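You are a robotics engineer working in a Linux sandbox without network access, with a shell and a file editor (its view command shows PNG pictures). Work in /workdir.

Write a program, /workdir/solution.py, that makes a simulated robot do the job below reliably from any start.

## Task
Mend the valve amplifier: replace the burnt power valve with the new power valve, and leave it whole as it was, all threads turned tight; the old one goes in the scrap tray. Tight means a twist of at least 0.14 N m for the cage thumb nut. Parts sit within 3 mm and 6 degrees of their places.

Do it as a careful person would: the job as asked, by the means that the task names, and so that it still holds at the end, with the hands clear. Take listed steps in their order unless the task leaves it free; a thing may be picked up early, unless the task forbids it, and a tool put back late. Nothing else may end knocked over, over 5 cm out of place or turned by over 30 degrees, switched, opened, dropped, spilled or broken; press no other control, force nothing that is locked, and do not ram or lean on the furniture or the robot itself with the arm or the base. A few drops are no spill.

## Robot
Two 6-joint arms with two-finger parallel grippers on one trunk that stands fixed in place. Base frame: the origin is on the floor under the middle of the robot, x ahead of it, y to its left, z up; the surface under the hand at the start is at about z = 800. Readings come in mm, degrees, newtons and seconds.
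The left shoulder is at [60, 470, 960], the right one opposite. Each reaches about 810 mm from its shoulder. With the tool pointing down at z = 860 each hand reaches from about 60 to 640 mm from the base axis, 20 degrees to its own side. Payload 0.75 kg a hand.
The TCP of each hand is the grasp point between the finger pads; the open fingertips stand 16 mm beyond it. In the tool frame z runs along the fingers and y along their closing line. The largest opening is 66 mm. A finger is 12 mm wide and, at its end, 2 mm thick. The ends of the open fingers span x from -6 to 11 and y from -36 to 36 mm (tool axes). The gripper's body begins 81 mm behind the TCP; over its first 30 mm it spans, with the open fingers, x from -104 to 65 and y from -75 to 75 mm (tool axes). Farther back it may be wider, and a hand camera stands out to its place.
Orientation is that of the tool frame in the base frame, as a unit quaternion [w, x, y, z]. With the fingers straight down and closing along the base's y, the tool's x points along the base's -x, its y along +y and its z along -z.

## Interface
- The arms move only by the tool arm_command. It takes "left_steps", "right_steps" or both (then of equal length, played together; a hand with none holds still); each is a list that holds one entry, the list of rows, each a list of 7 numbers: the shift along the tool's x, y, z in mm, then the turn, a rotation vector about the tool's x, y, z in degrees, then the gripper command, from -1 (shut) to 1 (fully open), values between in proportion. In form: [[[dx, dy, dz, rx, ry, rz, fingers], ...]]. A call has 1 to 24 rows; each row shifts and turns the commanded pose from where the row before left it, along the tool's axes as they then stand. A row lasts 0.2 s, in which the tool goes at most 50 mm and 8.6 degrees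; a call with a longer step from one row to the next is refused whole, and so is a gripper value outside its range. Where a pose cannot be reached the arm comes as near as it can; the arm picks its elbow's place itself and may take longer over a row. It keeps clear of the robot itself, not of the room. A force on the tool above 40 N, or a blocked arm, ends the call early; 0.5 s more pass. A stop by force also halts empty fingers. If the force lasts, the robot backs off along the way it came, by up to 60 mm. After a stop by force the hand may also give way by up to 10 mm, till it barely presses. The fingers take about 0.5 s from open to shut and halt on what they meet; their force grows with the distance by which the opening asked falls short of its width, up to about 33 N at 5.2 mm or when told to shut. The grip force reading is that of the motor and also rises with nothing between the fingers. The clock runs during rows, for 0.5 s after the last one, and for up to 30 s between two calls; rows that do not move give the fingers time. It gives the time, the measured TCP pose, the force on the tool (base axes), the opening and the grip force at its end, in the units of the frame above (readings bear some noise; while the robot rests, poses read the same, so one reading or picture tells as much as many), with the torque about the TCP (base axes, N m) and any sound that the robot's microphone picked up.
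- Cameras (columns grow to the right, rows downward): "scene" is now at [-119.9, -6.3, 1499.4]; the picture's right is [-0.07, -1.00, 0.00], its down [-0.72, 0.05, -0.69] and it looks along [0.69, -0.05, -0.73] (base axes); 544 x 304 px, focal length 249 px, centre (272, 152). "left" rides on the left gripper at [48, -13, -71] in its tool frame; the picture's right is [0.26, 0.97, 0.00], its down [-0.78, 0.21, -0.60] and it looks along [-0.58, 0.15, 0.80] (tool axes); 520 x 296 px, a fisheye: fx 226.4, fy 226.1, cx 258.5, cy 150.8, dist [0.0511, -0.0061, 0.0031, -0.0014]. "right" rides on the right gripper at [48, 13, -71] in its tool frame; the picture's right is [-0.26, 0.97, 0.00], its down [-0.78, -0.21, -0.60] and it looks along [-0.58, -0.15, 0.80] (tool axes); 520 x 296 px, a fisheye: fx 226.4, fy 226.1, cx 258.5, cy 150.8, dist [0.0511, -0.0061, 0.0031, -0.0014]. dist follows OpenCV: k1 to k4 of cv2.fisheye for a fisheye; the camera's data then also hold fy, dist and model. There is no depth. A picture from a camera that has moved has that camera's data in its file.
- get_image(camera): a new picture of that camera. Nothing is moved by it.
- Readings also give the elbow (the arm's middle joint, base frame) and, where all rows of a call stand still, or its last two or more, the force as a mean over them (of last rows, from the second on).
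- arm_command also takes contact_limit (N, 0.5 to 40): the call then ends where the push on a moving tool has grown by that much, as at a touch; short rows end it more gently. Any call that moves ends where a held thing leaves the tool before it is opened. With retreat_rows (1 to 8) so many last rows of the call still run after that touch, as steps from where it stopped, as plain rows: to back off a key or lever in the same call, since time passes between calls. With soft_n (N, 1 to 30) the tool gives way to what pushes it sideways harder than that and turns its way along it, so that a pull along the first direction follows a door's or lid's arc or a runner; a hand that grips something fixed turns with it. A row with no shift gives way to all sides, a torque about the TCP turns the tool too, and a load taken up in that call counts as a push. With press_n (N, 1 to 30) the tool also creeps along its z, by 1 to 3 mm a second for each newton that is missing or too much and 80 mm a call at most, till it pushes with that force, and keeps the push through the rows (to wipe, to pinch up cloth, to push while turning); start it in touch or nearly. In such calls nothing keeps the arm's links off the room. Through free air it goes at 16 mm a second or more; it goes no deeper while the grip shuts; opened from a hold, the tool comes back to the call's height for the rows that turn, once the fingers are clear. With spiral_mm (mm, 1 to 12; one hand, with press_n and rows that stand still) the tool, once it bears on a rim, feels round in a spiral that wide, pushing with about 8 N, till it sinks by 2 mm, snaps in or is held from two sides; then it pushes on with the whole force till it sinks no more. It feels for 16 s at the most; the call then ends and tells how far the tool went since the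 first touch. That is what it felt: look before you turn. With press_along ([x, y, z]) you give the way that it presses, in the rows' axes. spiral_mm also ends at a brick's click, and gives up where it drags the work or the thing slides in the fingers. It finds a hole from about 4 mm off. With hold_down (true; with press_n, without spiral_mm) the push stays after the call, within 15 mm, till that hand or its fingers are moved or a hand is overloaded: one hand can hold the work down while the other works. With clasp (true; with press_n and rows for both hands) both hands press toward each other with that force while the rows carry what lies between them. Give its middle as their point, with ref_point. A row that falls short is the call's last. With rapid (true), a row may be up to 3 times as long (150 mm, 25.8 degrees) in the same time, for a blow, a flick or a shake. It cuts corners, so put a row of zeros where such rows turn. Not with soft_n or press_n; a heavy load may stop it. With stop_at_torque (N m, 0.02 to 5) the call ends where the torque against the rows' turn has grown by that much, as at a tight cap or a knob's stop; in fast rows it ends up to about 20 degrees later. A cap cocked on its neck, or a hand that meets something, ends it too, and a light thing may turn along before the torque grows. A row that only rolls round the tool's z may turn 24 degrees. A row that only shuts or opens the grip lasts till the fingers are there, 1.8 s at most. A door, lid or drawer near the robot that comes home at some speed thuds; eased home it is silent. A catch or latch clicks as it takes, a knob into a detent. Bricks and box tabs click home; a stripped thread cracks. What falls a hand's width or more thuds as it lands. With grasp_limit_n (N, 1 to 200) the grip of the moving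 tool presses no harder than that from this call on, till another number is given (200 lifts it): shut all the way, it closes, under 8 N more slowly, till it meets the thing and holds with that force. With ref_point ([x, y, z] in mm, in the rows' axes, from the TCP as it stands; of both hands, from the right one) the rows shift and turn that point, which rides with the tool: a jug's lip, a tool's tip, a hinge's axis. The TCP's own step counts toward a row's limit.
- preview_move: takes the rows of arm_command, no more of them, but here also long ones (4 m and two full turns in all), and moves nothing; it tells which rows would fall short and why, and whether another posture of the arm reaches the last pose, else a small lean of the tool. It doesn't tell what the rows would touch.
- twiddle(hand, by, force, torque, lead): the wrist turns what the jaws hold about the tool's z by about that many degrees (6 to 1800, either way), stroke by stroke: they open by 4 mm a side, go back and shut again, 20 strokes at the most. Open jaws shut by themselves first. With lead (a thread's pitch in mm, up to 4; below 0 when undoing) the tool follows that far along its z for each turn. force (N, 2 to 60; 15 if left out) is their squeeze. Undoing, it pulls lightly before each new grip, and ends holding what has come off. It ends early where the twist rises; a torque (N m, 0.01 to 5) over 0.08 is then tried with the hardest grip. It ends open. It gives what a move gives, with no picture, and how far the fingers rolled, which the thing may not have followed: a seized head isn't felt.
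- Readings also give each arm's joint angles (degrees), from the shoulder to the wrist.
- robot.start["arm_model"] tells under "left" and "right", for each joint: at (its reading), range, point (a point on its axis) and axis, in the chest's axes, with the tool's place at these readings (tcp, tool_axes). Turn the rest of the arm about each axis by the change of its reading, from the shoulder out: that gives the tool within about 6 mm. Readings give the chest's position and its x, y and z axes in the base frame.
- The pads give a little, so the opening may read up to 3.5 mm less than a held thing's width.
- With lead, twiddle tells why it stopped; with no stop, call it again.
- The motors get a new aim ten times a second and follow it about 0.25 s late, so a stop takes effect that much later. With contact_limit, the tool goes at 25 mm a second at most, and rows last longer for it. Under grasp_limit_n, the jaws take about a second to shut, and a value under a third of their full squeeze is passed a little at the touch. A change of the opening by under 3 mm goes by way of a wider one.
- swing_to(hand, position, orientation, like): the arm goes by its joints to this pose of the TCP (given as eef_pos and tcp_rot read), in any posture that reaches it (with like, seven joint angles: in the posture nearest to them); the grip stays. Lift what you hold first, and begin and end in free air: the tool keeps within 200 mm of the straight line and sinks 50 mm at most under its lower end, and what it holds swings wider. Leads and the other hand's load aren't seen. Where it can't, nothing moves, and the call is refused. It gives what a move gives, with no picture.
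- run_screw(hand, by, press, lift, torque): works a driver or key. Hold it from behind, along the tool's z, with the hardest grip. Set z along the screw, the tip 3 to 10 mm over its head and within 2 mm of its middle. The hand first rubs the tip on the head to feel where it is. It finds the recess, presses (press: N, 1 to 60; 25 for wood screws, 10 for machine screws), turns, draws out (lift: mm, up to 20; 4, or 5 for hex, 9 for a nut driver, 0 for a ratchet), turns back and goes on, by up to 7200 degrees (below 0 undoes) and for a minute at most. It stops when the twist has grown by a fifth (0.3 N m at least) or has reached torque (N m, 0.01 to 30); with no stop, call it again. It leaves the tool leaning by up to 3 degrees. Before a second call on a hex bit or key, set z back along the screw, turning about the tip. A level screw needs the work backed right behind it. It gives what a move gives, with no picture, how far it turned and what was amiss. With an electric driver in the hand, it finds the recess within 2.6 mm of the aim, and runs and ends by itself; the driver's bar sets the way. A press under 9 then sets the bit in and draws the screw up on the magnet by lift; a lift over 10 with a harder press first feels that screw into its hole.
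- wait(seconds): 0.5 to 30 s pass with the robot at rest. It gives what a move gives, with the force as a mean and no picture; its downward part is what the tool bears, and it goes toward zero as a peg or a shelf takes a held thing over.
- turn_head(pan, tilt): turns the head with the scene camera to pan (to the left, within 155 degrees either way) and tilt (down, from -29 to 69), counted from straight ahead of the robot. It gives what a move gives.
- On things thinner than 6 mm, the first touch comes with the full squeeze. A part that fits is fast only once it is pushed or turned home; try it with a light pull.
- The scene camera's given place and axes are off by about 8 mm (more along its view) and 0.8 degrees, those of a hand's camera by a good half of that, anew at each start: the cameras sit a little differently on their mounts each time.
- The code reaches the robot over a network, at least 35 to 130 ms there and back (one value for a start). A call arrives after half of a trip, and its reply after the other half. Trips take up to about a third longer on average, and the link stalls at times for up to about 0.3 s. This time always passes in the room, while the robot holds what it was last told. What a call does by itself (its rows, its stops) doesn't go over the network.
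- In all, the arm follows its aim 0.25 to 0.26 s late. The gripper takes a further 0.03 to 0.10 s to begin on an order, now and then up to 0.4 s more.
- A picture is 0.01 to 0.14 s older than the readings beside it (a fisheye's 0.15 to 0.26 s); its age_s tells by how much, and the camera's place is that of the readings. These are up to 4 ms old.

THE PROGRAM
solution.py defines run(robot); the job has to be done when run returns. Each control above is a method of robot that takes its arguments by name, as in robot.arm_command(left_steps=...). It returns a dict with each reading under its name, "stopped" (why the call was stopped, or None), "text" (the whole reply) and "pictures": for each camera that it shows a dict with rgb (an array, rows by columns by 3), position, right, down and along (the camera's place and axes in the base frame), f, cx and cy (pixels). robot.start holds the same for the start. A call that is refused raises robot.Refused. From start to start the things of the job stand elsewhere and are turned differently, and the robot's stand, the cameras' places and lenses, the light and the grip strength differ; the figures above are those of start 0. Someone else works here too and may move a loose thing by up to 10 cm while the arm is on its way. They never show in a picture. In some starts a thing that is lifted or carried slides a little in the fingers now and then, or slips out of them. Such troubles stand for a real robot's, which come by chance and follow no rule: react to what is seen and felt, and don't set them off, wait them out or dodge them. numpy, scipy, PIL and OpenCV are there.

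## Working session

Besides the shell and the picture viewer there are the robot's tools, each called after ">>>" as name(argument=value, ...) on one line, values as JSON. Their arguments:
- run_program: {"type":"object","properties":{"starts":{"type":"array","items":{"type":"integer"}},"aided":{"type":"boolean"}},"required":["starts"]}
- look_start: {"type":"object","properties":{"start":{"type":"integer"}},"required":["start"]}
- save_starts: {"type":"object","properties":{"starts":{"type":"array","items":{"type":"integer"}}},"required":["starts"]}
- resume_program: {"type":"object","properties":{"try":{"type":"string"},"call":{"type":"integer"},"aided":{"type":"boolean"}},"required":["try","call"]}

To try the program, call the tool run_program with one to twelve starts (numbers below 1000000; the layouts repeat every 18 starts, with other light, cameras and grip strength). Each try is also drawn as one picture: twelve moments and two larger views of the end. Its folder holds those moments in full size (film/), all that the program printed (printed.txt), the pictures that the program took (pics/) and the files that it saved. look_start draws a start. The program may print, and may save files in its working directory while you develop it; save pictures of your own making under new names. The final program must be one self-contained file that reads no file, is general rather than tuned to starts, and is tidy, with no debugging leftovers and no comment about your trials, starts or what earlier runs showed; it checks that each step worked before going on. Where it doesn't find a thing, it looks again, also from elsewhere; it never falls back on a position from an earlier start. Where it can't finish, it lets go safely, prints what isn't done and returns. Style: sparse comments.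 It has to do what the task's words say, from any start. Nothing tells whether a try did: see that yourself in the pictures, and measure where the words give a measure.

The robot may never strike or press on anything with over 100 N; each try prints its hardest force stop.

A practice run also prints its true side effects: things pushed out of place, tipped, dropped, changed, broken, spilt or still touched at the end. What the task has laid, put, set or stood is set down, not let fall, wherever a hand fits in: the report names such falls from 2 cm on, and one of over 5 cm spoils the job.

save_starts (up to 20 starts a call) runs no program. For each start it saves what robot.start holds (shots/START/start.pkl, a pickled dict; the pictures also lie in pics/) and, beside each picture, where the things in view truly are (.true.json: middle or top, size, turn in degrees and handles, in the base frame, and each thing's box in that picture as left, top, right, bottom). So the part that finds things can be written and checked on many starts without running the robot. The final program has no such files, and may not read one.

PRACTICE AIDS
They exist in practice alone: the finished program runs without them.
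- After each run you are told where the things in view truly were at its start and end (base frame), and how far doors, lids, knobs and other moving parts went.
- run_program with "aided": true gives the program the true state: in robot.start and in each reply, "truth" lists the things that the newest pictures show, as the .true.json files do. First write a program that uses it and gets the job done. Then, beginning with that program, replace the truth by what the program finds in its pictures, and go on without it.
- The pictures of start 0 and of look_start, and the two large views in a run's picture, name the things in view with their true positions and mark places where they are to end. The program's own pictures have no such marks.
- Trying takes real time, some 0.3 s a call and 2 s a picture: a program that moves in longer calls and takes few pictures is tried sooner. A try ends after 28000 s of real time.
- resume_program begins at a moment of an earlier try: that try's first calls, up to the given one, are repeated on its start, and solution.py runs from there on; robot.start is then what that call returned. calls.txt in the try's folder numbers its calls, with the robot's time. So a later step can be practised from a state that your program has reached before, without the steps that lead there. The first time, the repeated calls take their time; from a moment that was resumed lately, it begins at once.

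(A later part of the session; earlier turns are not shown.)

View /workdir/tmp/a.png

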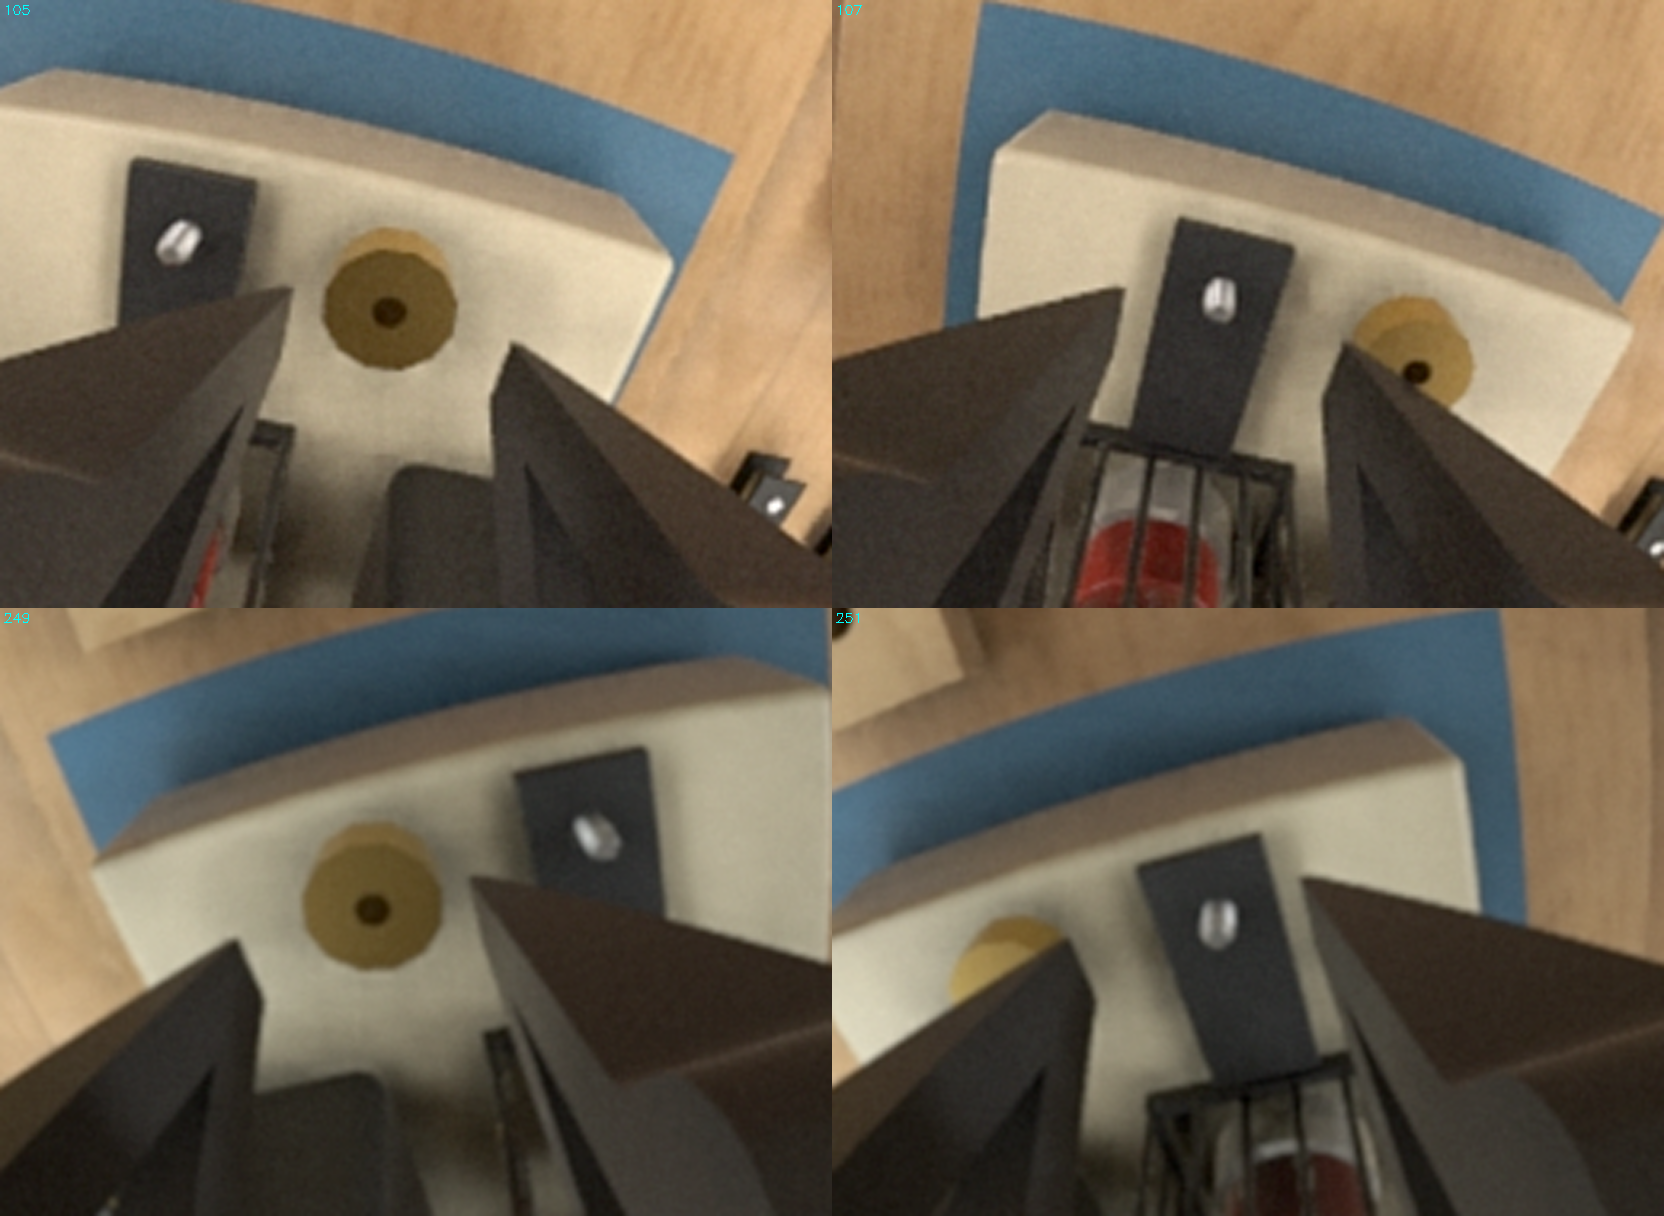

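```bash
cd /workdir && ls && cat build.sh && wc -l src/* dev.py && cat src/a_base.py src/b_cam.py
```

```text
__pycache__
ampfit.py
build.sh
dev.py
fingerfit.py
fingerfit2.py
kin.py
lag.py
lag2.py
mont.py
pics
runs
shapefit.py
shots
solution.py
src
start0
t.py
tmp
tr2.py
tr3.py
trueread.py
up.py
#!/bin/sh
# usage: build.sh parts...
cd /workdir/src; cat a_base.py b_cam.py c_fit.py d_things.py e_arm.py $(for p in "$@"; do echo $p.py; done) > ../solution.py; cd ..; python3 -m py_compile solution.py
  118 src/a_base.py
   52 src/b_cam.py
  228 src/c_fit.py
   30 src/d_things.py
  187 src/e_arm.py
   40 src/x_arm0.py
   20 src/x_common.py
   26 src/x_exp1.py
   53 src/x_exp2.py
   29 src/x_exp3.py
   36 src/x_exp4.py
   26 src/x_exp5.py
   45 src/x_exp6.py
   57 src/x_log.py
   54 dev.py
 1001 total
import copy
import itertools
from collections import namedtuple

import cv2
import numpy as np
from scipy import ndimage
from scipy.linalg import block_diag
from scipy.spatial import ConvexHull
from scipy.spatial.transform import Rotation

SIDES = ("left", "right")
DOWN = np.diag([-1.0, 1.0, -1.0])
EX, EY, EZ = np.eye(3)


def unit(v):
    return np.asarray(v, float) / np.linalg.norm(v)


def rot(axis, degrees):
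    return Rotation.from_rotvec(unit(axis) * np.radians(degrees)).as_matrix()


def exp(w):
    return cv2.Rodrigues(np.asarray(w, float))[0]


def log(R):
    return Rotation.from_matrix(R).as_rotvec()


def angle(R):
    return np.degrees(np.linalg.norm(log(R)))


def pose(p=(0, 0, 0), R=None):
    T = np.eye(4)
    T[:3, 3] = p
    if R is not None:
        T[:3, :3] = R
    return T


def inv(T):
    return pose(-T[:3, :3].T @ T[:3, 3], T[:3, :3].T)


def apply(T, points):
    return np.asarray(points, float) @ T[:3, :3].T + T[:3, 3]


def blend(A, B, t):
    return pose(A[:3, 3] + t * (B[:3, 3] - A[:3, 3]), A[:3, :3] @ exp(t * log(A[:3, :3].T @ B[:3, :3])))


def wrap(a):
    return (np.asarray(a) + 180.0) % 360.0 - 180.0


class Kinematics:
    """A yaw joint, two pitch joints and a ball wrist; angles in degrees."""

    UPPER, OFFSET, FORE, TOOL = 300.0, 60.0, 300.0, 199.7

    def __init__(self, model, chest):
        used = [0, 1, 3, 4, 5, 6]
        self.shoulder = np.array(model["point"][1]) + chest
        self.sign = np.sign(model["axis"][0][2])
        self.low, self.high = np.array(model["range"])[used].T

    def frames(self, q):
        s = self.sign
        R1 = exp(EZ * np.radians(s * q[0]))
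        R2 = R1 @ exp(EY * np.radians(q[1]))
        R3 = R2 @ exp(EY * np.radians(q[2]))
        R4 = R3 @ exp(EZ * np.radians(s * q[3]))
        R5 = R4 @ exp(EY * np.radians(q[4]))
        R6 = R5 @ exp(EZ * np.radians(s * q[5]))
        elbow = self.shoulder + R2 @ [self.OFFSET, 0, self.UPPER]
        wrist = elbow + R3[:, 2] * self.FORE
        points = np.array([self.shoulder, self.shoulder, elbow, wrist, wrist, wrist])
        axes = np.array([s * EZ, R1[:, 1], R1[:, 1], s * R3[:, 2], R4[:, 1], s * R5[:, 2]])
        return pose(wrist + R6[:, 2] * self.TOOL, R6), points, axes

    def forward(self, q):
        return self.frames(q)[0]

    def jacobian(self, q):
        T, points, axes = self.frames(q)
        return np.vstack([np.cross(axes, T[:3, 3] - points).T, axes.T])

    def inverse(self, T, near=None):
        """The joint angles for T, in the wrist posture of near; None if out of reach."""
        s = self.sign
        w = T[:3, 3] - T[:3, 2] * self.TOOL - self.shoulder
        upper, d = np.hypot(self.UPPER, self.OFFSET), np.linalg.norm(w)
        c = (d * d - upper ** 2 - self.FORE ** 2) / (2 * upper * self.FORE)
        if abs(c) >= 1:
            return None
        bend, skew = np.arccos(c), np.arctan2(self.OFFSET, self.UPPER)
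        yaw = np.arctan2(w[1], w[0])
        pitch = np.arctan2(np.hypot(w[0], w[1]), w[2]) - np.arctan2(self.FORE * np.sin(bend), upper + self.FORE * c) - skew
        M = (exp(EZ * yaw) @ exp(EY * (pitch + bend + skew))).T @ T[:3, :3]
        a, b, c = np.degrees([np.arctan2(M[1, 2], M[0, 2]), np.arccos(np.clip(M[2, 2], -1, 1)), np.arctan2(M[2, 1], -M[2, 0])])
        first = np.degrees([s * yaw, pitch, bend + skew])
        q, flipped = np.r_[first, s * a, b, s * c], np.r_[first, wrap(s * a + 180), -b, wrap(s * c + 180)]
        if near is None:
            return q
        for option in (q, flipped):
            option[3:] = near[3:] + wrap(option[3:] - near[3:])
        return min((q, flipped), key=lambda option: np.abs(option - near)[3:].sum())

    def margin(self, q):
        """Degrees left to the nearest joint limit or stretched posture."""
        if q is None:
            return -99.0
        return min((q - self.low).min(), (self.high - q).min(), q[2] - 24, abs(q[4]) - 8)


class View:
    """A picture with its lens; T is the camera's pose (x right, y down, z along)."""

    def __init__(self, picture):
        self.rgb = picture["rgb"].astype(np.float32)
        self.f = np.array([picture["f"], picture.get("fy", picture["f"])])
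        self.c = np.array([picture["cx"], picture["cy"]])
        self.dist = np.array(picture["dist"]) if picture.get("model") == "fisheye" else None
        axes = np.array([picture["right"], picture["down"], picture["along"]]).T
        self.T = pose(picture["position"], Rotation.from_matrix(axes).as_matrix())
        self.size = np.array(self.rgb.shape[1::-1])
        self.smooth = cv2.GaussianBlur(self.rgb, (0, 0), 0.7)
        self.light = cv2.GaussianBlur((self.rgb / 255) ** 2.2, (0, 0), 0.6)
        self.tone = tones(self.smooth)
        wood = wood_tone(self.rgb)
        self.cast = np.float32((4.9, 0, 0) if wood is None else wood - (0, 0.3, -0.4))

    def shows(self, pixels):
        inside = ((pixels > 2) & (pixels < self.size - 3)).all(-1)
        return inside if self.dist is None else inside & (((pixels - self.c) ** 2).sum(-1) < (1.1 * self.f[0]) ** 2)

    def bend(self, theta):
        t = theta * theta
        k = self.dist
        return theta * (1 + t * (k[0] + t * (k[1] + t * (k[2] + t * k[3]))))

    def lens(self, P):
        if self.dist is None:
            return P[..., :2] / np.maximum(P[..., 2:], 1e-6) * self.f + self.c
        r = np.hypot(P[..., 0], P[..., 1]) + 1e-9
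        theta = np.arctan2(r, P[..., 2])
        scale = (self.bend(np.minimum(theta, 1.4)) + np.maximum(theta - 1.4, 0)) / r
        return P[..., :2] * scale[..., None] * self.f + self.c

    def project(self, points):
        return self.lens(apply(inv(self.T), points))

    def rays(self, pixels):
        m = (np.asarray(pixels, float) - self.c) / self.f
        r = np.linalg.norm(m, axis=-1, keepdims=True) + 1e-9
        if self.dist is None:
            theta = np.arctan(r)
        else:
            grid = np.linspace(0, 1.45, 400)
            theta = np.interp(r, self.bend(grid), grid)
        return np.concatenate([m / r * np.sin(theta), np.cos(theta)], -1) @ self.T[:3, :3].T

    def on_plane(self, pixels, z):
        d = self.rays(pixels)
        return self.T[:3, 3] + d * ((z - self.T[2, 3]) / np.minimum(d[..., 2:], -1e-3))
```

```bash
cd /workdir && cat src/c_fit.py src/d_things.py
```

```text
# Surface colours as bounds on (log brightness, log red/green, log blue/green), with bare wood at (0, 0.3, -0.4).
COLOURS = {
    "blue": ((-1.5, -1.2, 0.02), (0.3, -0.2, 0.7)),
    "cream": ((-0.9, -0.08, -0.36), (1.0, 0.16, 0.0)),
    "wood": ((-0.9, 0.17, -0.62), (0.6, 0.5, -0.22)),
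    "dark": ((-4.0, -0.2, -0.25), (-0.6, 0.22, 0.3)),
    "brass": ((-1.1, 0.08, -1.5), (0.7, 0.5, -0.55)),
    "red": ((-2.2, 0.6, -0.4), (0.0, 2.0, 0.3)),
    "white": ((-0.5, -0.1, -0.15), (1.0, 0.1, 0.2)),
}
NAMES = list(COLOURS)
SOFTNESS = np.array([0.2, 0.07, 0.07], np.float32)


def tones(rgb):
    l = np.log(rgb + 12.0)
    return np.stack([l[..., 1], l[..., 0] - l[..., 1], l[..., 2] - l[..., 1]], -1)


def likeness(tone, low, high):
    excess = np.maximum(np.maximum(low - tone, tone - high), 0) / SOFTNESS
    return np.exp(-0.5 * (excess ** 2).sum(-1))


def wood_tone(rgb):
    """The tone of the bench, which fills most of any picture taken downward."""
    t = tones(cv2.blur(rgb, (3, 3))[::2, ::2]).reshape(-1, 3)
    t = t[(t[:, 0] > 4.1) & (t[:, 0] < 5.45) & (t[:, 1] - t[:, 2] > 0.38) & (t[:, 1] < 0.6) & (t[:, 2] > -0.85)]
    return np.median(t, 0) if len(t) > 300 else None


class Solid:
    """The convex hull of some points, grown by a radius."""

    def __init__(self, points, colour, radius=0.0, weight=1.0):
        self.points, self.colour, self.radius, self.weight = np.array(points, float), colour, radius, weight
        planes = ConvexHull(self.points).equations
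        self.planes = planes[np.unique(planes.round(4), axis=0, return_index=True)[1]]

    def at(self, T):
        other = copy.copy(self)
        other.points, other.planes = apply(T, self.points), self.planes @ inv(T)
        return other

    def hit(self, eye, rays):
        gap = self.planes[:, :3] @ eye + self.planes[:, 3] - 0.6 * self.radius
        slope = rays @ self.planes[:, :3].T
        t = -gap / np.where(slope == 0, 1e-12, slope)
        near, far = np.where(slope < 0, t, 0).max(1), np.where(slope >= 0, t, np.inf).min(1)
        return np.where(near < far, near, np.inf)

    def outline(self, eye, step):
        """Points of the silhouette, about step radians apart, and their outward normals."""
        d = self.points - eye
        face = self.planes[np.argmax(self.planes[:, :3] @ eye + self.planes[:, 3]), :3]
        depth = -d @ face
        if depth.min() < 0.5:
            return np.zeros((0, 3)), np.zeros((0, 3))
        across = np.linalg.svd(face[None])[2][1:]
        a = d[ConvexHull(d @ across.T / depth[:, None]).vertices]
        b = np.roll(a, -1, 0)
        normals = np.cross(a, b)
        arcs = np.arctan2(np.linalg.norm(normals, axis=1), (a * b).sum(1))
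        normals /= np.linalg.norm(normals, axis=1, keepdims=True) + 1e-12
        normals *= -np.sign((normals @ d.mean(0)).sum())
        ends = np.cumsum(arcs)
        s = np.arange(step / 2, ends[-1], step)
        k = np.searchsorted(ends, s)
        before, after = s - ends[k] + arcs[k], ends[k] - s
        wa, wb = np.sin(after) / np.linalg.norm(a[k], axis=1), np.sin(before) / np.linalg.norm(b[k], axis=1)
        P = (a[k] * wa[:, None] + b[k] * wb[:, None]) / (wa + wb)[:, None]
        sharp = (normals * np.roll(normals, 1, 0)).sum(1) < 0.8
        keep = ~(sharp[k] & (before < 0.007)) & ~(np.roll(sharp, -1)[k] & (after < 0.007))
        return (eye + P + self.radius * normals[k])[keep], normals[k][keep]


def box(x, y, z, colour, radius=0.0, weight=1.0):
    spans = [(a + radius, b - radius) for a, b in (x, y, z)]
    return Solid(list(itertools.product(*spans)), colour, radius, weight)


def ring(r, z, x=0.0, y=0.0, n=24):
    a = np.arange(n) * 2 * np.pi / n
    return np.c_[x + r * np.cos(a), y + r * np.sin(a), np.full(n, float(z))]


def drum(r, z, colour, x=0.0, y=0.0, weight=1.0):
    return Solid(np.vstack([ring(r, h, x, y) for h in z]), colour, 0.0, weight)


def placed(solids, T):
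    return [s.at(T) for s in solids]


def sample(image, pixels):
    flat = pixels.reshape(len(pixels), -1, 2).astype(np.float32)
    return cv2.remap(image, flat, None, cv2.INTER_LINEAR, borderMode=cv2.BORDER_REPLICATE).reshape(pixels.shape[:-1] + image.shape[2:])


Edges = namedtuple("Edges", "points normals inner outer weight owner")


def visible_edges(view, solids, others, spacing=4.0):
    """Silhouette points of the solids that nothing hides, with the colours on their two sides."""
    eye, pixel = view.T[:3, 3], 1 / view.f[0]
    found = [s.outline(eye, spacing * pixel) if s.weight else (np.zeros((0, 3)),) * 2 for s in solids]
    P, N = (np.vstack(part) for part in zip(*found))
    owner = np.repeat(np.arange(len(solids)), [len(p) for p, _ in found])
    keep = view.shows(view.project(P))
    P, N, owner = P[keep], N[keep], owner[keep]
    distance = np.linalg.norm(P - eye, axis=1)
    rays = (P - eye) / distance[:, None]
    everything, index = solids + others, np.arange(len(P))
    probes = np.vstack([rays - 2 * pixel * N, rays + 2.5 * pixel * N])
    depth = np.array([s.hit(eye, probes) for s in everything]).reshape(len(everything), 2, len(P))
    depth[owner, 0, index] = np.minimum(depth[owner, 0, index], distance) - 0.3
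    depth[owner, 1, index] = np.inf
    colours = np.array([NAMES.index(s.colour) if s.colour else -1 for s in everything])
    behind = depth[:, 1].min(0)
    inner, outer = colours[owner], np.where(np.isfinite(behind), colours[depth[:, 1].argmin(0)], -1)
    keep = (depth[:, 0].argmin(0) == owner) & (behind > distance - 6) & (inner != outer)
    weight = np.array([s.weight for s in solids])[owner]
    return Edges(*(a[keep] for a in (P, N, inner, outer, weight, owner)))


def profiles_3d(view, edges, steps):
    reach = np.linalg.norm(edges.points - view.T[:3, 3], axis=1) / view.f[0]
    return edges.points[:, None] + edges.normals[:, None] * (reach[:, None] * steps)[..., None]


def fits_colours(view, edges, inside, outside):
    low, high = (np.array([c[i] for c in COLOURS.values()], np.float32)[:, None] for i in (0, 1))
    a = likeness(inside, low[edges.inner], high[edges.inner])
    same = likeness(outside, low[edges.inner], high[edges.inner])
    b = np.where(edges.outer[:, None] < 0, 0.7, likeness(outside, low[edges.outer], high[edges.outer]))
    return a * np.maximum(b, 0.25) * (1 - 0.85 * same)


def find_edges(view, edges, span):
    """How many pixels outward each edge really lies, and how well it shows."""
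    steps = np.arange(-span - 2.5, span + 2.6, 0.5)
    pixels = view.project(profiles_3d(view, edges, steps))
    colour = sample(view.smooth, pixels)
    tone = tones(colour) - view.cast
    change = np.linalg.norm(colour[:, 6:-4] - colour[:, 4:-6], axis=2)
    level = colour[:, 5:-5].sum(2) / 3 + 25
    peak = np.zeros(change.shape, bool)
    peak[:, 1:-1] = (change[:, 1:-1] >= change[:, :-2]) & (change[:, 1:-1] > change[:, 2:])
    quality = peak * fits_colours(view, edges, tone[:, :-10], tone[:, 10:]) * np.clip(change / level / 0.12, 0, 1) ** 2
    quality *= view.shows(pixels[:, 5:-5])
    k = np.argmax(quality * np.sqrt(change) * np.exp(-0.5 * (steps[5:-5] / span) ** 2), 1)
    i = np.arange(len(k))
    light = sample(view.light, pixels[i[:, None], k[:, None] + np.arange(11)])
    rise = np.diff(light, axis=1)
    slope = np.maximum((rise * rise[:, 3:7].sum(1, keepdims=True)).sum(2), 0) + 1e-12
    slope = np.maximum(slope - 0.5 * slope.max(1, keepdims=True), 0)
    return steps[5:-5][k] + slope @ np.arange(-2.25, 2.3, 0.5) / slope.sum(1), quality[i, k]


def twist(x, pivot):
    R = exp(x[3:])
    return pose(pivot + x[:3] - R @ pivot, R)


def edge_rows(view, edges, pivot):
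    scale = view.f[0] / np.linalg.norm(edges.points - view.T[:3, 3], axis=1)
    return np.c_[edges.normals, np.cross(edges.points - pivot, edges.normals)] * scale[:, None]


def spread(mm, degrees, R=np.eye(3)):
    """A covariance of small moves, given along the axes R."""
    B = np.kron(np.eye(2), R) * np.r_[np.broadcast_to(mm, 3), np.radians(np.broadcast_to(degrees, 3))]
    return B @ B.T


Fit = namedtuple("Fit", "T share count cov")


def fit(scenes, solids, T0, pivot, prior, spans=(8, 5, 3, 2.5), start=None):
    """Moves the solids from the pose T0 onto their edges in the scenes, each a view with the other solids in it."""
    stiffness = np.linalg.inv(prior)
    D = np.eye(4) if start is None else start @ inv(T0)
    x = np.r_[apply(D, pivot) - pivot, log(D[:3, :3])]
    for span in spans:
        body = placed(solids, twist(x, pivot) @ T0)
        rows = []
        for view, others in scenes:
            edges = visible_edges(view, body, others)
            if len(edges.points):
                rows.append(np.c_[edge_rows(view, edges, pivot + x[:3]), np.array(find_edges(view, edges, span)).T, edges.weight])
        if not rows:
            return Fit(T0, 0.0, 0, prior)
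        rows = np.vstack(rows)
        J, offset, quality, weight = rows[:, :6], rows[:, 6], rows[:, 7], rows[:, 8]
        step = np.zeros(6)
        for width in np.geomspace(span, max(0.5, span / 6), 6):
            w = weight * quality / (1 + ((offset - J @ step) / width) ** 2) ** 2 / max(1.0, span / 3) ** 2
            H = J.T @ (J * w[:, None]) + stiffness
            step = np.linalg.solve(H, J.T @ (w * offset) - stiffness @ x)
        x = np.r_[x[:3] + step[:3], log(exp(step[3:]) @ exp(x[3:]))]
    good = (np.abs(offset - J @ step) < 1.0) & (quality > 0.2)
    return Fit(twist(x, pivot) @ T0, good.mean(), int(good.sum()), np.linalg.inv(H))


def best_move(view, solids, others, moves, pivot, gap=2.5):
    """Of many small moves about the pivot, the one that best lays the solids' edges on their colours."""
    edges = visible_edges(view, solids, others, 8.0)
    if len(edges.points) < 6:
        return np.eye(4), 0.0
    scores = []
    for chunk in np.array_split(moves, len(moves) // 1000 + 1):
        turn = view.T[:3, :3].T @ Rotation.from_rotvec(chunk[:, 3:]).as_matrix()
        shift = apply(inv(view.T), pivot + chunk[:, :3])
        points = profiles_3d(view, edges, np.array([-gap, gap])) - pivot
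        inside, outside = (view.lens(np.einsum("kij,nj->nki", turn, points[:, s]) + shift) for s in (0, 1))
        score = fits_colours(view, edges, *(sample(view.tone, p) - view.cast for p in (inside, outside)))
        scores.append(np.average(score * view.shows(inside), 0, edges.weight))
    scores = np.concatenate(scores)
    return twist(moves[scores.argmax()], pivot), scores.max()


def lattice(spans, steps, R=np.eye(3)):
    """Moves on a grid: three shifts in mm and three turns in degrees, along the axes R."""
    axes = [np.arange(-(a // b), a // b + 1) * b if a else [0.0] for a, b in zip(spans, steps)]
    grid = np.array(list(itertools.product(*axes)), float)
    return np.c_[grid[:, :3] @ R.T, np.radians(grid[:, 3:]) @ R.T]


# Sizes in mm. The amplifier's frame has its origin on the floor under the cage and its y along the row of valves.
BENCH, BOARD, DECK, FOOT, ROOF = 800.0, 809.0, 852.5, 856.5, 946.3
STUDS, SOCKETS = (-88.0, 88.0), (-27.0, 27.0)
TIP = 16.0

GROUND = [box((-105, 115), (-270, 270), (BENCH, BOARD - 0.4), "wood", weight=0),
          box((-200, 500), (-700, 700), (BENCH - 20, BENCH), None, weight=0)]
AMPLIFIER = GROUND + [box((-70.2, 104.5), (-125, 125), (BOARD - 0.4, BOARD - 0.1), "blue", weight=0),
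                      box((-46.1, 85.9), (-104.4, 104.4), (BOARD, 852.3), "cream", 3.5),
                      box((-46, -45), (-99.8, 99.8), (813.4, 847.3), "dark"),
                      box((33.6, 81.9), (4.1, 51.7), (845, 897.9), "dark", 6),
                      box((33.6, 81.9), (-51.7, -4.1), (845, 897.9), "dark", 6)]
CAGE = [box((-25.8, 25.8), (-51.7, 51.7), (DECK, ROOF - 0.3), "dark"),
        box((-11, 11), (50, 99.8), (DECK, FOOT - 0.3), "dark"),
        box((-11, 11), (-99.8, -50), (DECK, FOOT - 0.3), "dark")]
NUT = [drum(10.8, (4, 14.2), "brass")]


def fingers(opening):
    solids = []
    for s in (-1, 1):
        def side(points):
            return (np.array(points, float) + (0, opening / 2, 0)) * (1, s, 1)
        blade = [(x, y, TIP) for x in (-1.6, 8.2) for y in (0, 1.6)] + [(x, y, -54) for x in (-26.4, 22.7) for y in (6.8, 29.7)]
        knuckle = np.vstack([ring(9.7, y, 17.6, -50.7, 32) for y in (6.8, 25.5)])[:, [0, 2, 1]]
        slide = [(x, y, z) for x, z in ((25.3, -80), (25.3, -53), (-24, -44), (-24, -80)) for y in (5.8, 27.5)]
        solids += [Solid(side(blade), "dark"), Solid(side(knuckle), "dark", weight=0.5), Solid(side(slide), "dark", weight=0)]
    return solids
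```

```bash
cd /workdir && cat src/e_arm.py src/x_common.py src/x_log.py
```

```text
class Trouble(Exception):
    pass


def quaternion(R):
    return [float(v) for v in np.roll(Rotation.from_matrix(R).as_quat(), 1)]


def apart(A, B):
    return np.linalg.norm(A[:3, 3] - B[:3, 3]), angle(A[:3, :3].T @ B[:3, :3])


class Arm:
    """Moves one hand in the amplifier's frame, and learns from its camera where the hand truly is."""

    def __init__(self, robot, side):
        self.robot, self.side = robot, side
        self.kin = Kinematics(robot.start["arm_model"][side], np.array(robot.start["chest position"]))
        self.read(robot.start)
        self.nominal_mount = inv(self.kin.forward(self.q)) @ View(robot.start["pictures"][side]).T
        self.nominal_stand = np.eye(4)
        # Unknown errors: the joints' zeros, the robot's stand and the camera's mount.
        self.errors = np.zeros(18)
        self.cov = block_diag(np.diag(np.square([0.7, 1, 1, 1.5, 1.5, 2.5])), spread((12, 12, 4), (0.2, 0.2, 2)), spread(5, 0.5))
        self.seen_at = self.q
        # Each joint rests at its command plus sag, less the friction band in the way that it last moved.
        self.sag, self.band = np.array([0, 0.2, 0.2, 0, 0, 0]), np.array([0.13, 1.0, 0.38, 0.17, 0.2, 0.25])
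        self.command, self.jaws = self.kin.forward(self.q), 1.0

    def read(self, reply):
        get = lambda name: np.array(reply[f"{self.side}_{name}"])
        T = pose(get("eef_pos"), Rotation.from_quat(np.roll(get("tcp_rot"), -1)).as_matrix())
        coarse = get("joint angles")[[0, 1, 3, 4, 5, 6]]
        fine = self.kin.inverse(T, coarse)
        self.q = coarse if fine is None or np.abs(fine - coarse).max() > 2 else fine
        self.force, self.torque, self.opening = get("wrist_force"), get("torque"), float(get("opening"))
        self.reply = reply

    def stand(self, errors):
        return twist(errors[6:12], EZ * DECK) @ self.nominal_stand

    def mount(self, errors):
        return twist(errors[12:], self.nominal_mount[:3, 3]) @ self.nominal_mount

    def place(self, q, errors=None):
        errors = self.errors if errors is None else errors
        return self.stand(errors) @ self.kin.forward(q + errors[:6])

    @property
    def tool(self):
        return self.place(self.q)

    def joints(self, T, near=None):
        zero = self.errors[:6]
        q = self.kin.inverse(inv(self.stand(self.errors)) @ T, None if near is None else near + zero)
        return None if q is None else q - zero

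    def margin(self, T):
        return self.kin.margin(self.joints(T))

    def swing(self, q):
        """Goes by the joints, after which the commanded pose is known exactly."""
        T = self.kin.forward(q)
        self.read(self.robot.swing_to(hand=self.side, position=T[:3, 3].tolist(), orientation=quaternion(T[:3, :3]),
                                      like=np.insert(q, 2, 0.0).tolist()))
        self.command = T

    def send(self, commands, jaws=None, **options):
        """Plays commanded poses as rows; returns why it was stopped, if it was."""
        rows, at = [], self.command
        for T, grip in zip(commands, jaws or [self.jaws] * len(commands)):
            mm, degrees = apart(at, T)
            roll = mm < 1e-3 and at[:3, 2] @ T[:3, 2] > 1 - 1e-10
            count = max(1, int(np.ceil(max(mm / 48, degrees / (23 if roll else 8.3)))))
            for P in [blend(at, T, (i + 1) / count) for i in range(count)]:
                D = inv(at) @ P
                rows.append((np.r_[D[:3, 3], np.degrees(log(D[:3, :3])), grip].round(4).tolist(), P))
                at = P
        for k in range(0, len(rows), 24):
            part = rows[k:k + 24]
            self.read(self.robot.arm_command(**{self.side + "_steps": [[row for row, _ in part]]}, **options))
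            self.command, self.jaws = part[-1][1], part[-1][0][6]
            if self.reply["stopped"] or "out of reach" in self.reply["text"]:
                self.command = self.kin.forward(self.q)
                return self.reply["stopped"] or "out of reach"
        return None

    def follow(self, path, free=True, **options):
        """Follows joint angles, leading each joint by its friction."""
        way, last, commands = np.zeros(6), self.q, []
        for q in path:
            way, last = np.clip(way + (q - last) / 0.06, -1, 1), q
            lead = q - self.sag + way * self.band
            commands.append(self.kin.forward(lead))
        relaxed = [self.kin.forward(last - self.sag)] if free else []
        stopped = self.send(commands + commands[-1:] + relaxed, **options)
        if free and not stopped:
            miss = np.clip(self.q - last, -1.5, 1.5)
            self.sag = self.sag + 0.6 * miss * np.abs(way)
            self.band = np.clip(self.band - 0.2 * miss * way, 0.05, 2.0)
        return stopped

    def line(self, goal, step=25.0):
        start, q, path = self.tool, self.q, []
        mm, degrees = apart(start, goal)
        count = max(1, int(np.ceil(max(mm / step, degrees / 6))))
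        for t in np.r_[0.3, 1:count, count - 0.3, count] / count if count > 1 else (0.3, 0.7, 1):
            q = self.joints(blend(start, goal, t), q)
            if self.kin.margin(q) < min(0, self.kin.margin(self.q) - 1):
                raise Trouble(f"the {self.side} arm can't reach there")
            path.append(q)
        return path

    def move(self, goal, step=25.0, within=None):
        """Goes straight through free air, and on request corrects until it is within so many mm."""
        stopped = self.follow(self.line(goal, step))
        for _ in range(10 if within else 0):
            mm, degrees = apart(self.tool, goal)
            if stopped or (mm < within and degrees < within):
                break
            stopped = self.follow([self.joints(goal, self.q)])
        if stopped:
            raise Trouble(f"the {self.side} hand was stopped: {stopped}")

    def travel(self, goal):
        """Goes by the joints to a pose high above the bench."""
        q = self.joints(goal)
        if self.kin.margin(q) < 0:
            raise Trouble(f"the {self.side} arm can't reach there")
        count = int(max(np.abs(q - self.q).max() / 8, apart(self.tool, goal)[0] / 35)) + 2
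        stopped = self.follow([self.q + t * (q - self.q) for t in np.r_[0.3, 1:count, count - 0.3, count] / count])
        if stopped:
            raise Trouble(f"the {self.side} hand was stopped: {stopped}")

    def grip(self, opening, **options):
        return self.send([self.command] * 2, [float(np.clip(opening / 33 - 1, -1, 1))] * 2, **options)

    def lean_on(self, goal, step=4.0):
        """Heads for a goal that may lie a little beyond a touch."""
        stopped = self.follow(self.line(goal, step), free=False)
        if stopped:
            raise Trouble(f"the {self.side} hand was stopped: {stopped}")

    def picture(self):
        return View(self.robot.get_image(camera=self.side)["pictures"][self.side])

    def learn(self, camera, scenes, solids, moves=None, least=40):
        """A Kalman update: camera(errors) is the views' pose in the frame of the solids."""
        C = camera(self.errors)
        eye, J = C[:3, 3], np.zeros((6, 18))
        for i in range(18):
            D = camera(self.errors + 1e-4 * np.eye(18)[i]) @ inv(C)
            J[:, i] = np.r_[apply(D, eye) - eye, log(D[:3, :3])] / 1e-4
        S = J @ self.cov @ J.T + spread(0.15, 0.05)
        for view, _ in scenes:
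            view.T = C
        start = None if moves is None else best_move(scenes[0][0], solids, scenes[0][1], moves(C[:3, :3]), eye, 3.5)[0]
        found = fit(scenes, solids, np.eye(4), eye, S, (8, 8, 5, 3, 2.5) if moves else (6, 4, 3, 2.5), start)
        if found.count < least or found.share < 0.4:
            return False
        K = self.cov @ J.T @ np.linalg.inv(S)
        self.errors = self.errors - K @ np.r_[apply(found.T, eye) - eye, log(found.T[:3, :3])]
        self.cov = self.cov - K @ (S - found.cov) @ K.T
        for view, _ in scenes:
            view.T = inv(found.T) @ C
        self.found = found
        return True

    def find_fingers(self):
        """The open fingers show where the camera sits on the hand."""
        moves = lambda R: lattice((10.5, 10.5, 15, 0, 0, 0), (1.5, 1.5, 3, 1, 1, 1), R)
        return self.learn(self.mount, [(self.picture(), [])], fingers(self.opening), moves)

    def look(self, known, hiding=(), held=()):
        """A picture whose pose is corrected by the known solids in it."""
        moved = np.abs(self.q - self.seen_at)
        self.cov[:6, :6] += np.diag(np.minimum(0.012 * moved[1:5].sum(), 0.25) ** 2 * np.array([0.3, 0.5, 0.5, 1, 1, 0.5]))
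        self.cov[6:12, 6:12] += spread((0.4, 0.4, 0.02), (0.005, 0.005, 0.2))
        self.seen_at, view = self.q, self.picture()
        camera = lambda errors: self.place(self.q, errors) @ self.mount(errors)
        others = list(hiding) + placed(fingers(self.opening) + list(held), self.tool)
        wide = lambda R: lattice((0, 0, 0, 8, 8, 4), (1, 1, 1, 0.8, 0.8, 2), R)
        view.sure = self.learn(camera, [(view, others)], known, wide if self.cov[5, 5] > 4 else None)
        view.others = list(hiding) + placed(fingers(self.opening) + list(held), view.T @ inv(self.mount(self.errors)))
        return view


def begin(robot):
    arms = {s: Arm(robot, s) for s in SIDES}
    c = np.array(truth(robot.start, 'valve cage')[0]['centre']); c[2] = 0
    for s, sg in (('right', -1), ('left', 1)):
        a = arms[s]
        a.swing(a.kin.inverse(pose((230, 330 * sg, 1100), DOWN)))
        a.nominal_stand = pose(-c)
        note(s, 'fingers', a.find_fingers(), a.errors[12:15], np.degrees(a.errors[15:]), a.found.share, a.found.count)
    return arms
def hand(p, yaw=0, tilt=0):
    return pose(p, rot(EZ, yaw) @ rot(EY, -tilt) @ DOWN)
WHOLE = AMPLIFIER + CAGE + placed(NUT, pose((0, 88, FOOT))) + placed(NUT, pose((0, -88, FOOT)))
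def show(a, goal, tag=''):
    note('[%d]' % a.robot.n, tag, 'err', a.tool[:3, 3] - goal[:3, 3], np.degrees(log(a.tool[:3, :3] @ goal[:3, :3].T)), 'sag', a.sag, 'band', a.band, 'F', a.force, a.torque, a.opening)
RESUME = None
def roll(T, d): return T @ pose(R=rot(EZ, d))
WHOLE = [copy.copy(s) for s in WHOLE]; WHOLE[2].weight = 0.5
def nuts(): return [t['centre'] + [t['yaw']] for t in truth([e for e in LOG if e['kind'] == 'call' and e['name'] == 'get_image'][-1]['r'], 'cage thumb nut')]


import os, pickle, traceback, time
np.set_printoptions(precision=2, suppress=True, linewidth=200)
LOG = []
STATE = {}
def snapshot():
    return pickle.dumps({k: {a: b for a, b in vars(o).items() if a not in ('robot', 'reply', 'kin', 'found', 'arms')} for k, o in LIVE.items()})
def restore(k, o):
    vars(o).update(pickle.loads(pickle.load(open('/workdir/runs/%s/state.pkl' % RESUME[0], 'rb'))[RESUME[1]])[k])
_init = Arm.__init__
def init(self, robot, side):
    if RESUME:
        now = robot.start; robot.start = pickle.load(open('/workdir/runs/%s/log.pkl' % RESUME[0], 'rb'))['start']
        _init(self, robot, side); FIRST.append(robot.start); robot.start = now
        if os.path.exists('/workdir/runs/%s/state.pkl' % RESUME[0]): restore(side, self)
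    else:
        _init(self, robot, side)
    LIVE[side] = self
Arm.__init__ = init
LIVE = {}
FIRST = []
OUT = open("notes.txt", "w")
def note(*a):
    print(*a, file=OUT, flush=True)
def truth(r, name):
    t = r['truth']; t = t['things'] if isinstance(t, dict) else t
    return [x for x in t if x['name'] == name and 'centre' in x]
class Proxy:
    def __init__(s, robot):
        s._r = robot; s.start = robot.start; s.Refused = robot.Refused; s.n = RESUME[1] if RESUME else 0
    def __getattr__(s, name):
        def call(**kw):
            STATE[s.n] = snapshot()
            r = getattr(s._r, name)(**kw); s.n += 1
            LOG.append(dict(kind='call', n=s.n, name=name, kw=kw, r=r))
            if r.get('stopped'): note('  [%d] STOPPED' % s.n, r['stopped'])
            return r
        return call
_look = Arm.look
def look(self, *a, **k):
    v = _look(self, *a, **k)
    LOG.append(dict(kind='look', n=self.robot.n, side=self.side, T=v.T, tool=self.tool, mount=self.mount(self.errors), errors=self.errors.copy(), opening=self.opening, sure=v.sure, stand=self.stand(self.errors), q=self.q))
    note('  [%d] look' % self.robot.n, self.side, v.sure, v.sure and (self.found.count, round(self.found.share, 2), self.found.T[:3, :3] @ self.tool[:3, 3] + self.found.T[:3, 3] - self.tool[:3, 3]))
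    return v
Arm.look = look
_run = run
def run(robot):
    p = Proxy(robot)
    try:
        _run(p)
    except Exception:
        note(traceback.format_exc()); print(traceback.format_exc()[-600:])
    finally:
        note('calls', p.n, 'cpu', time.process_time(), 'clock', max(e['r'].get('clock') or 0 for e in LOG if e['kind'] == 'call'))
        STATE[p.n] = snapshot(); pickle.dump(STATE, open('state.pkl', 'wb'))
        pickle.dump(dict(start=FIRST[0] if FIRST else robot.start, log=LOG), open('log.pkl', 'wb'))
```

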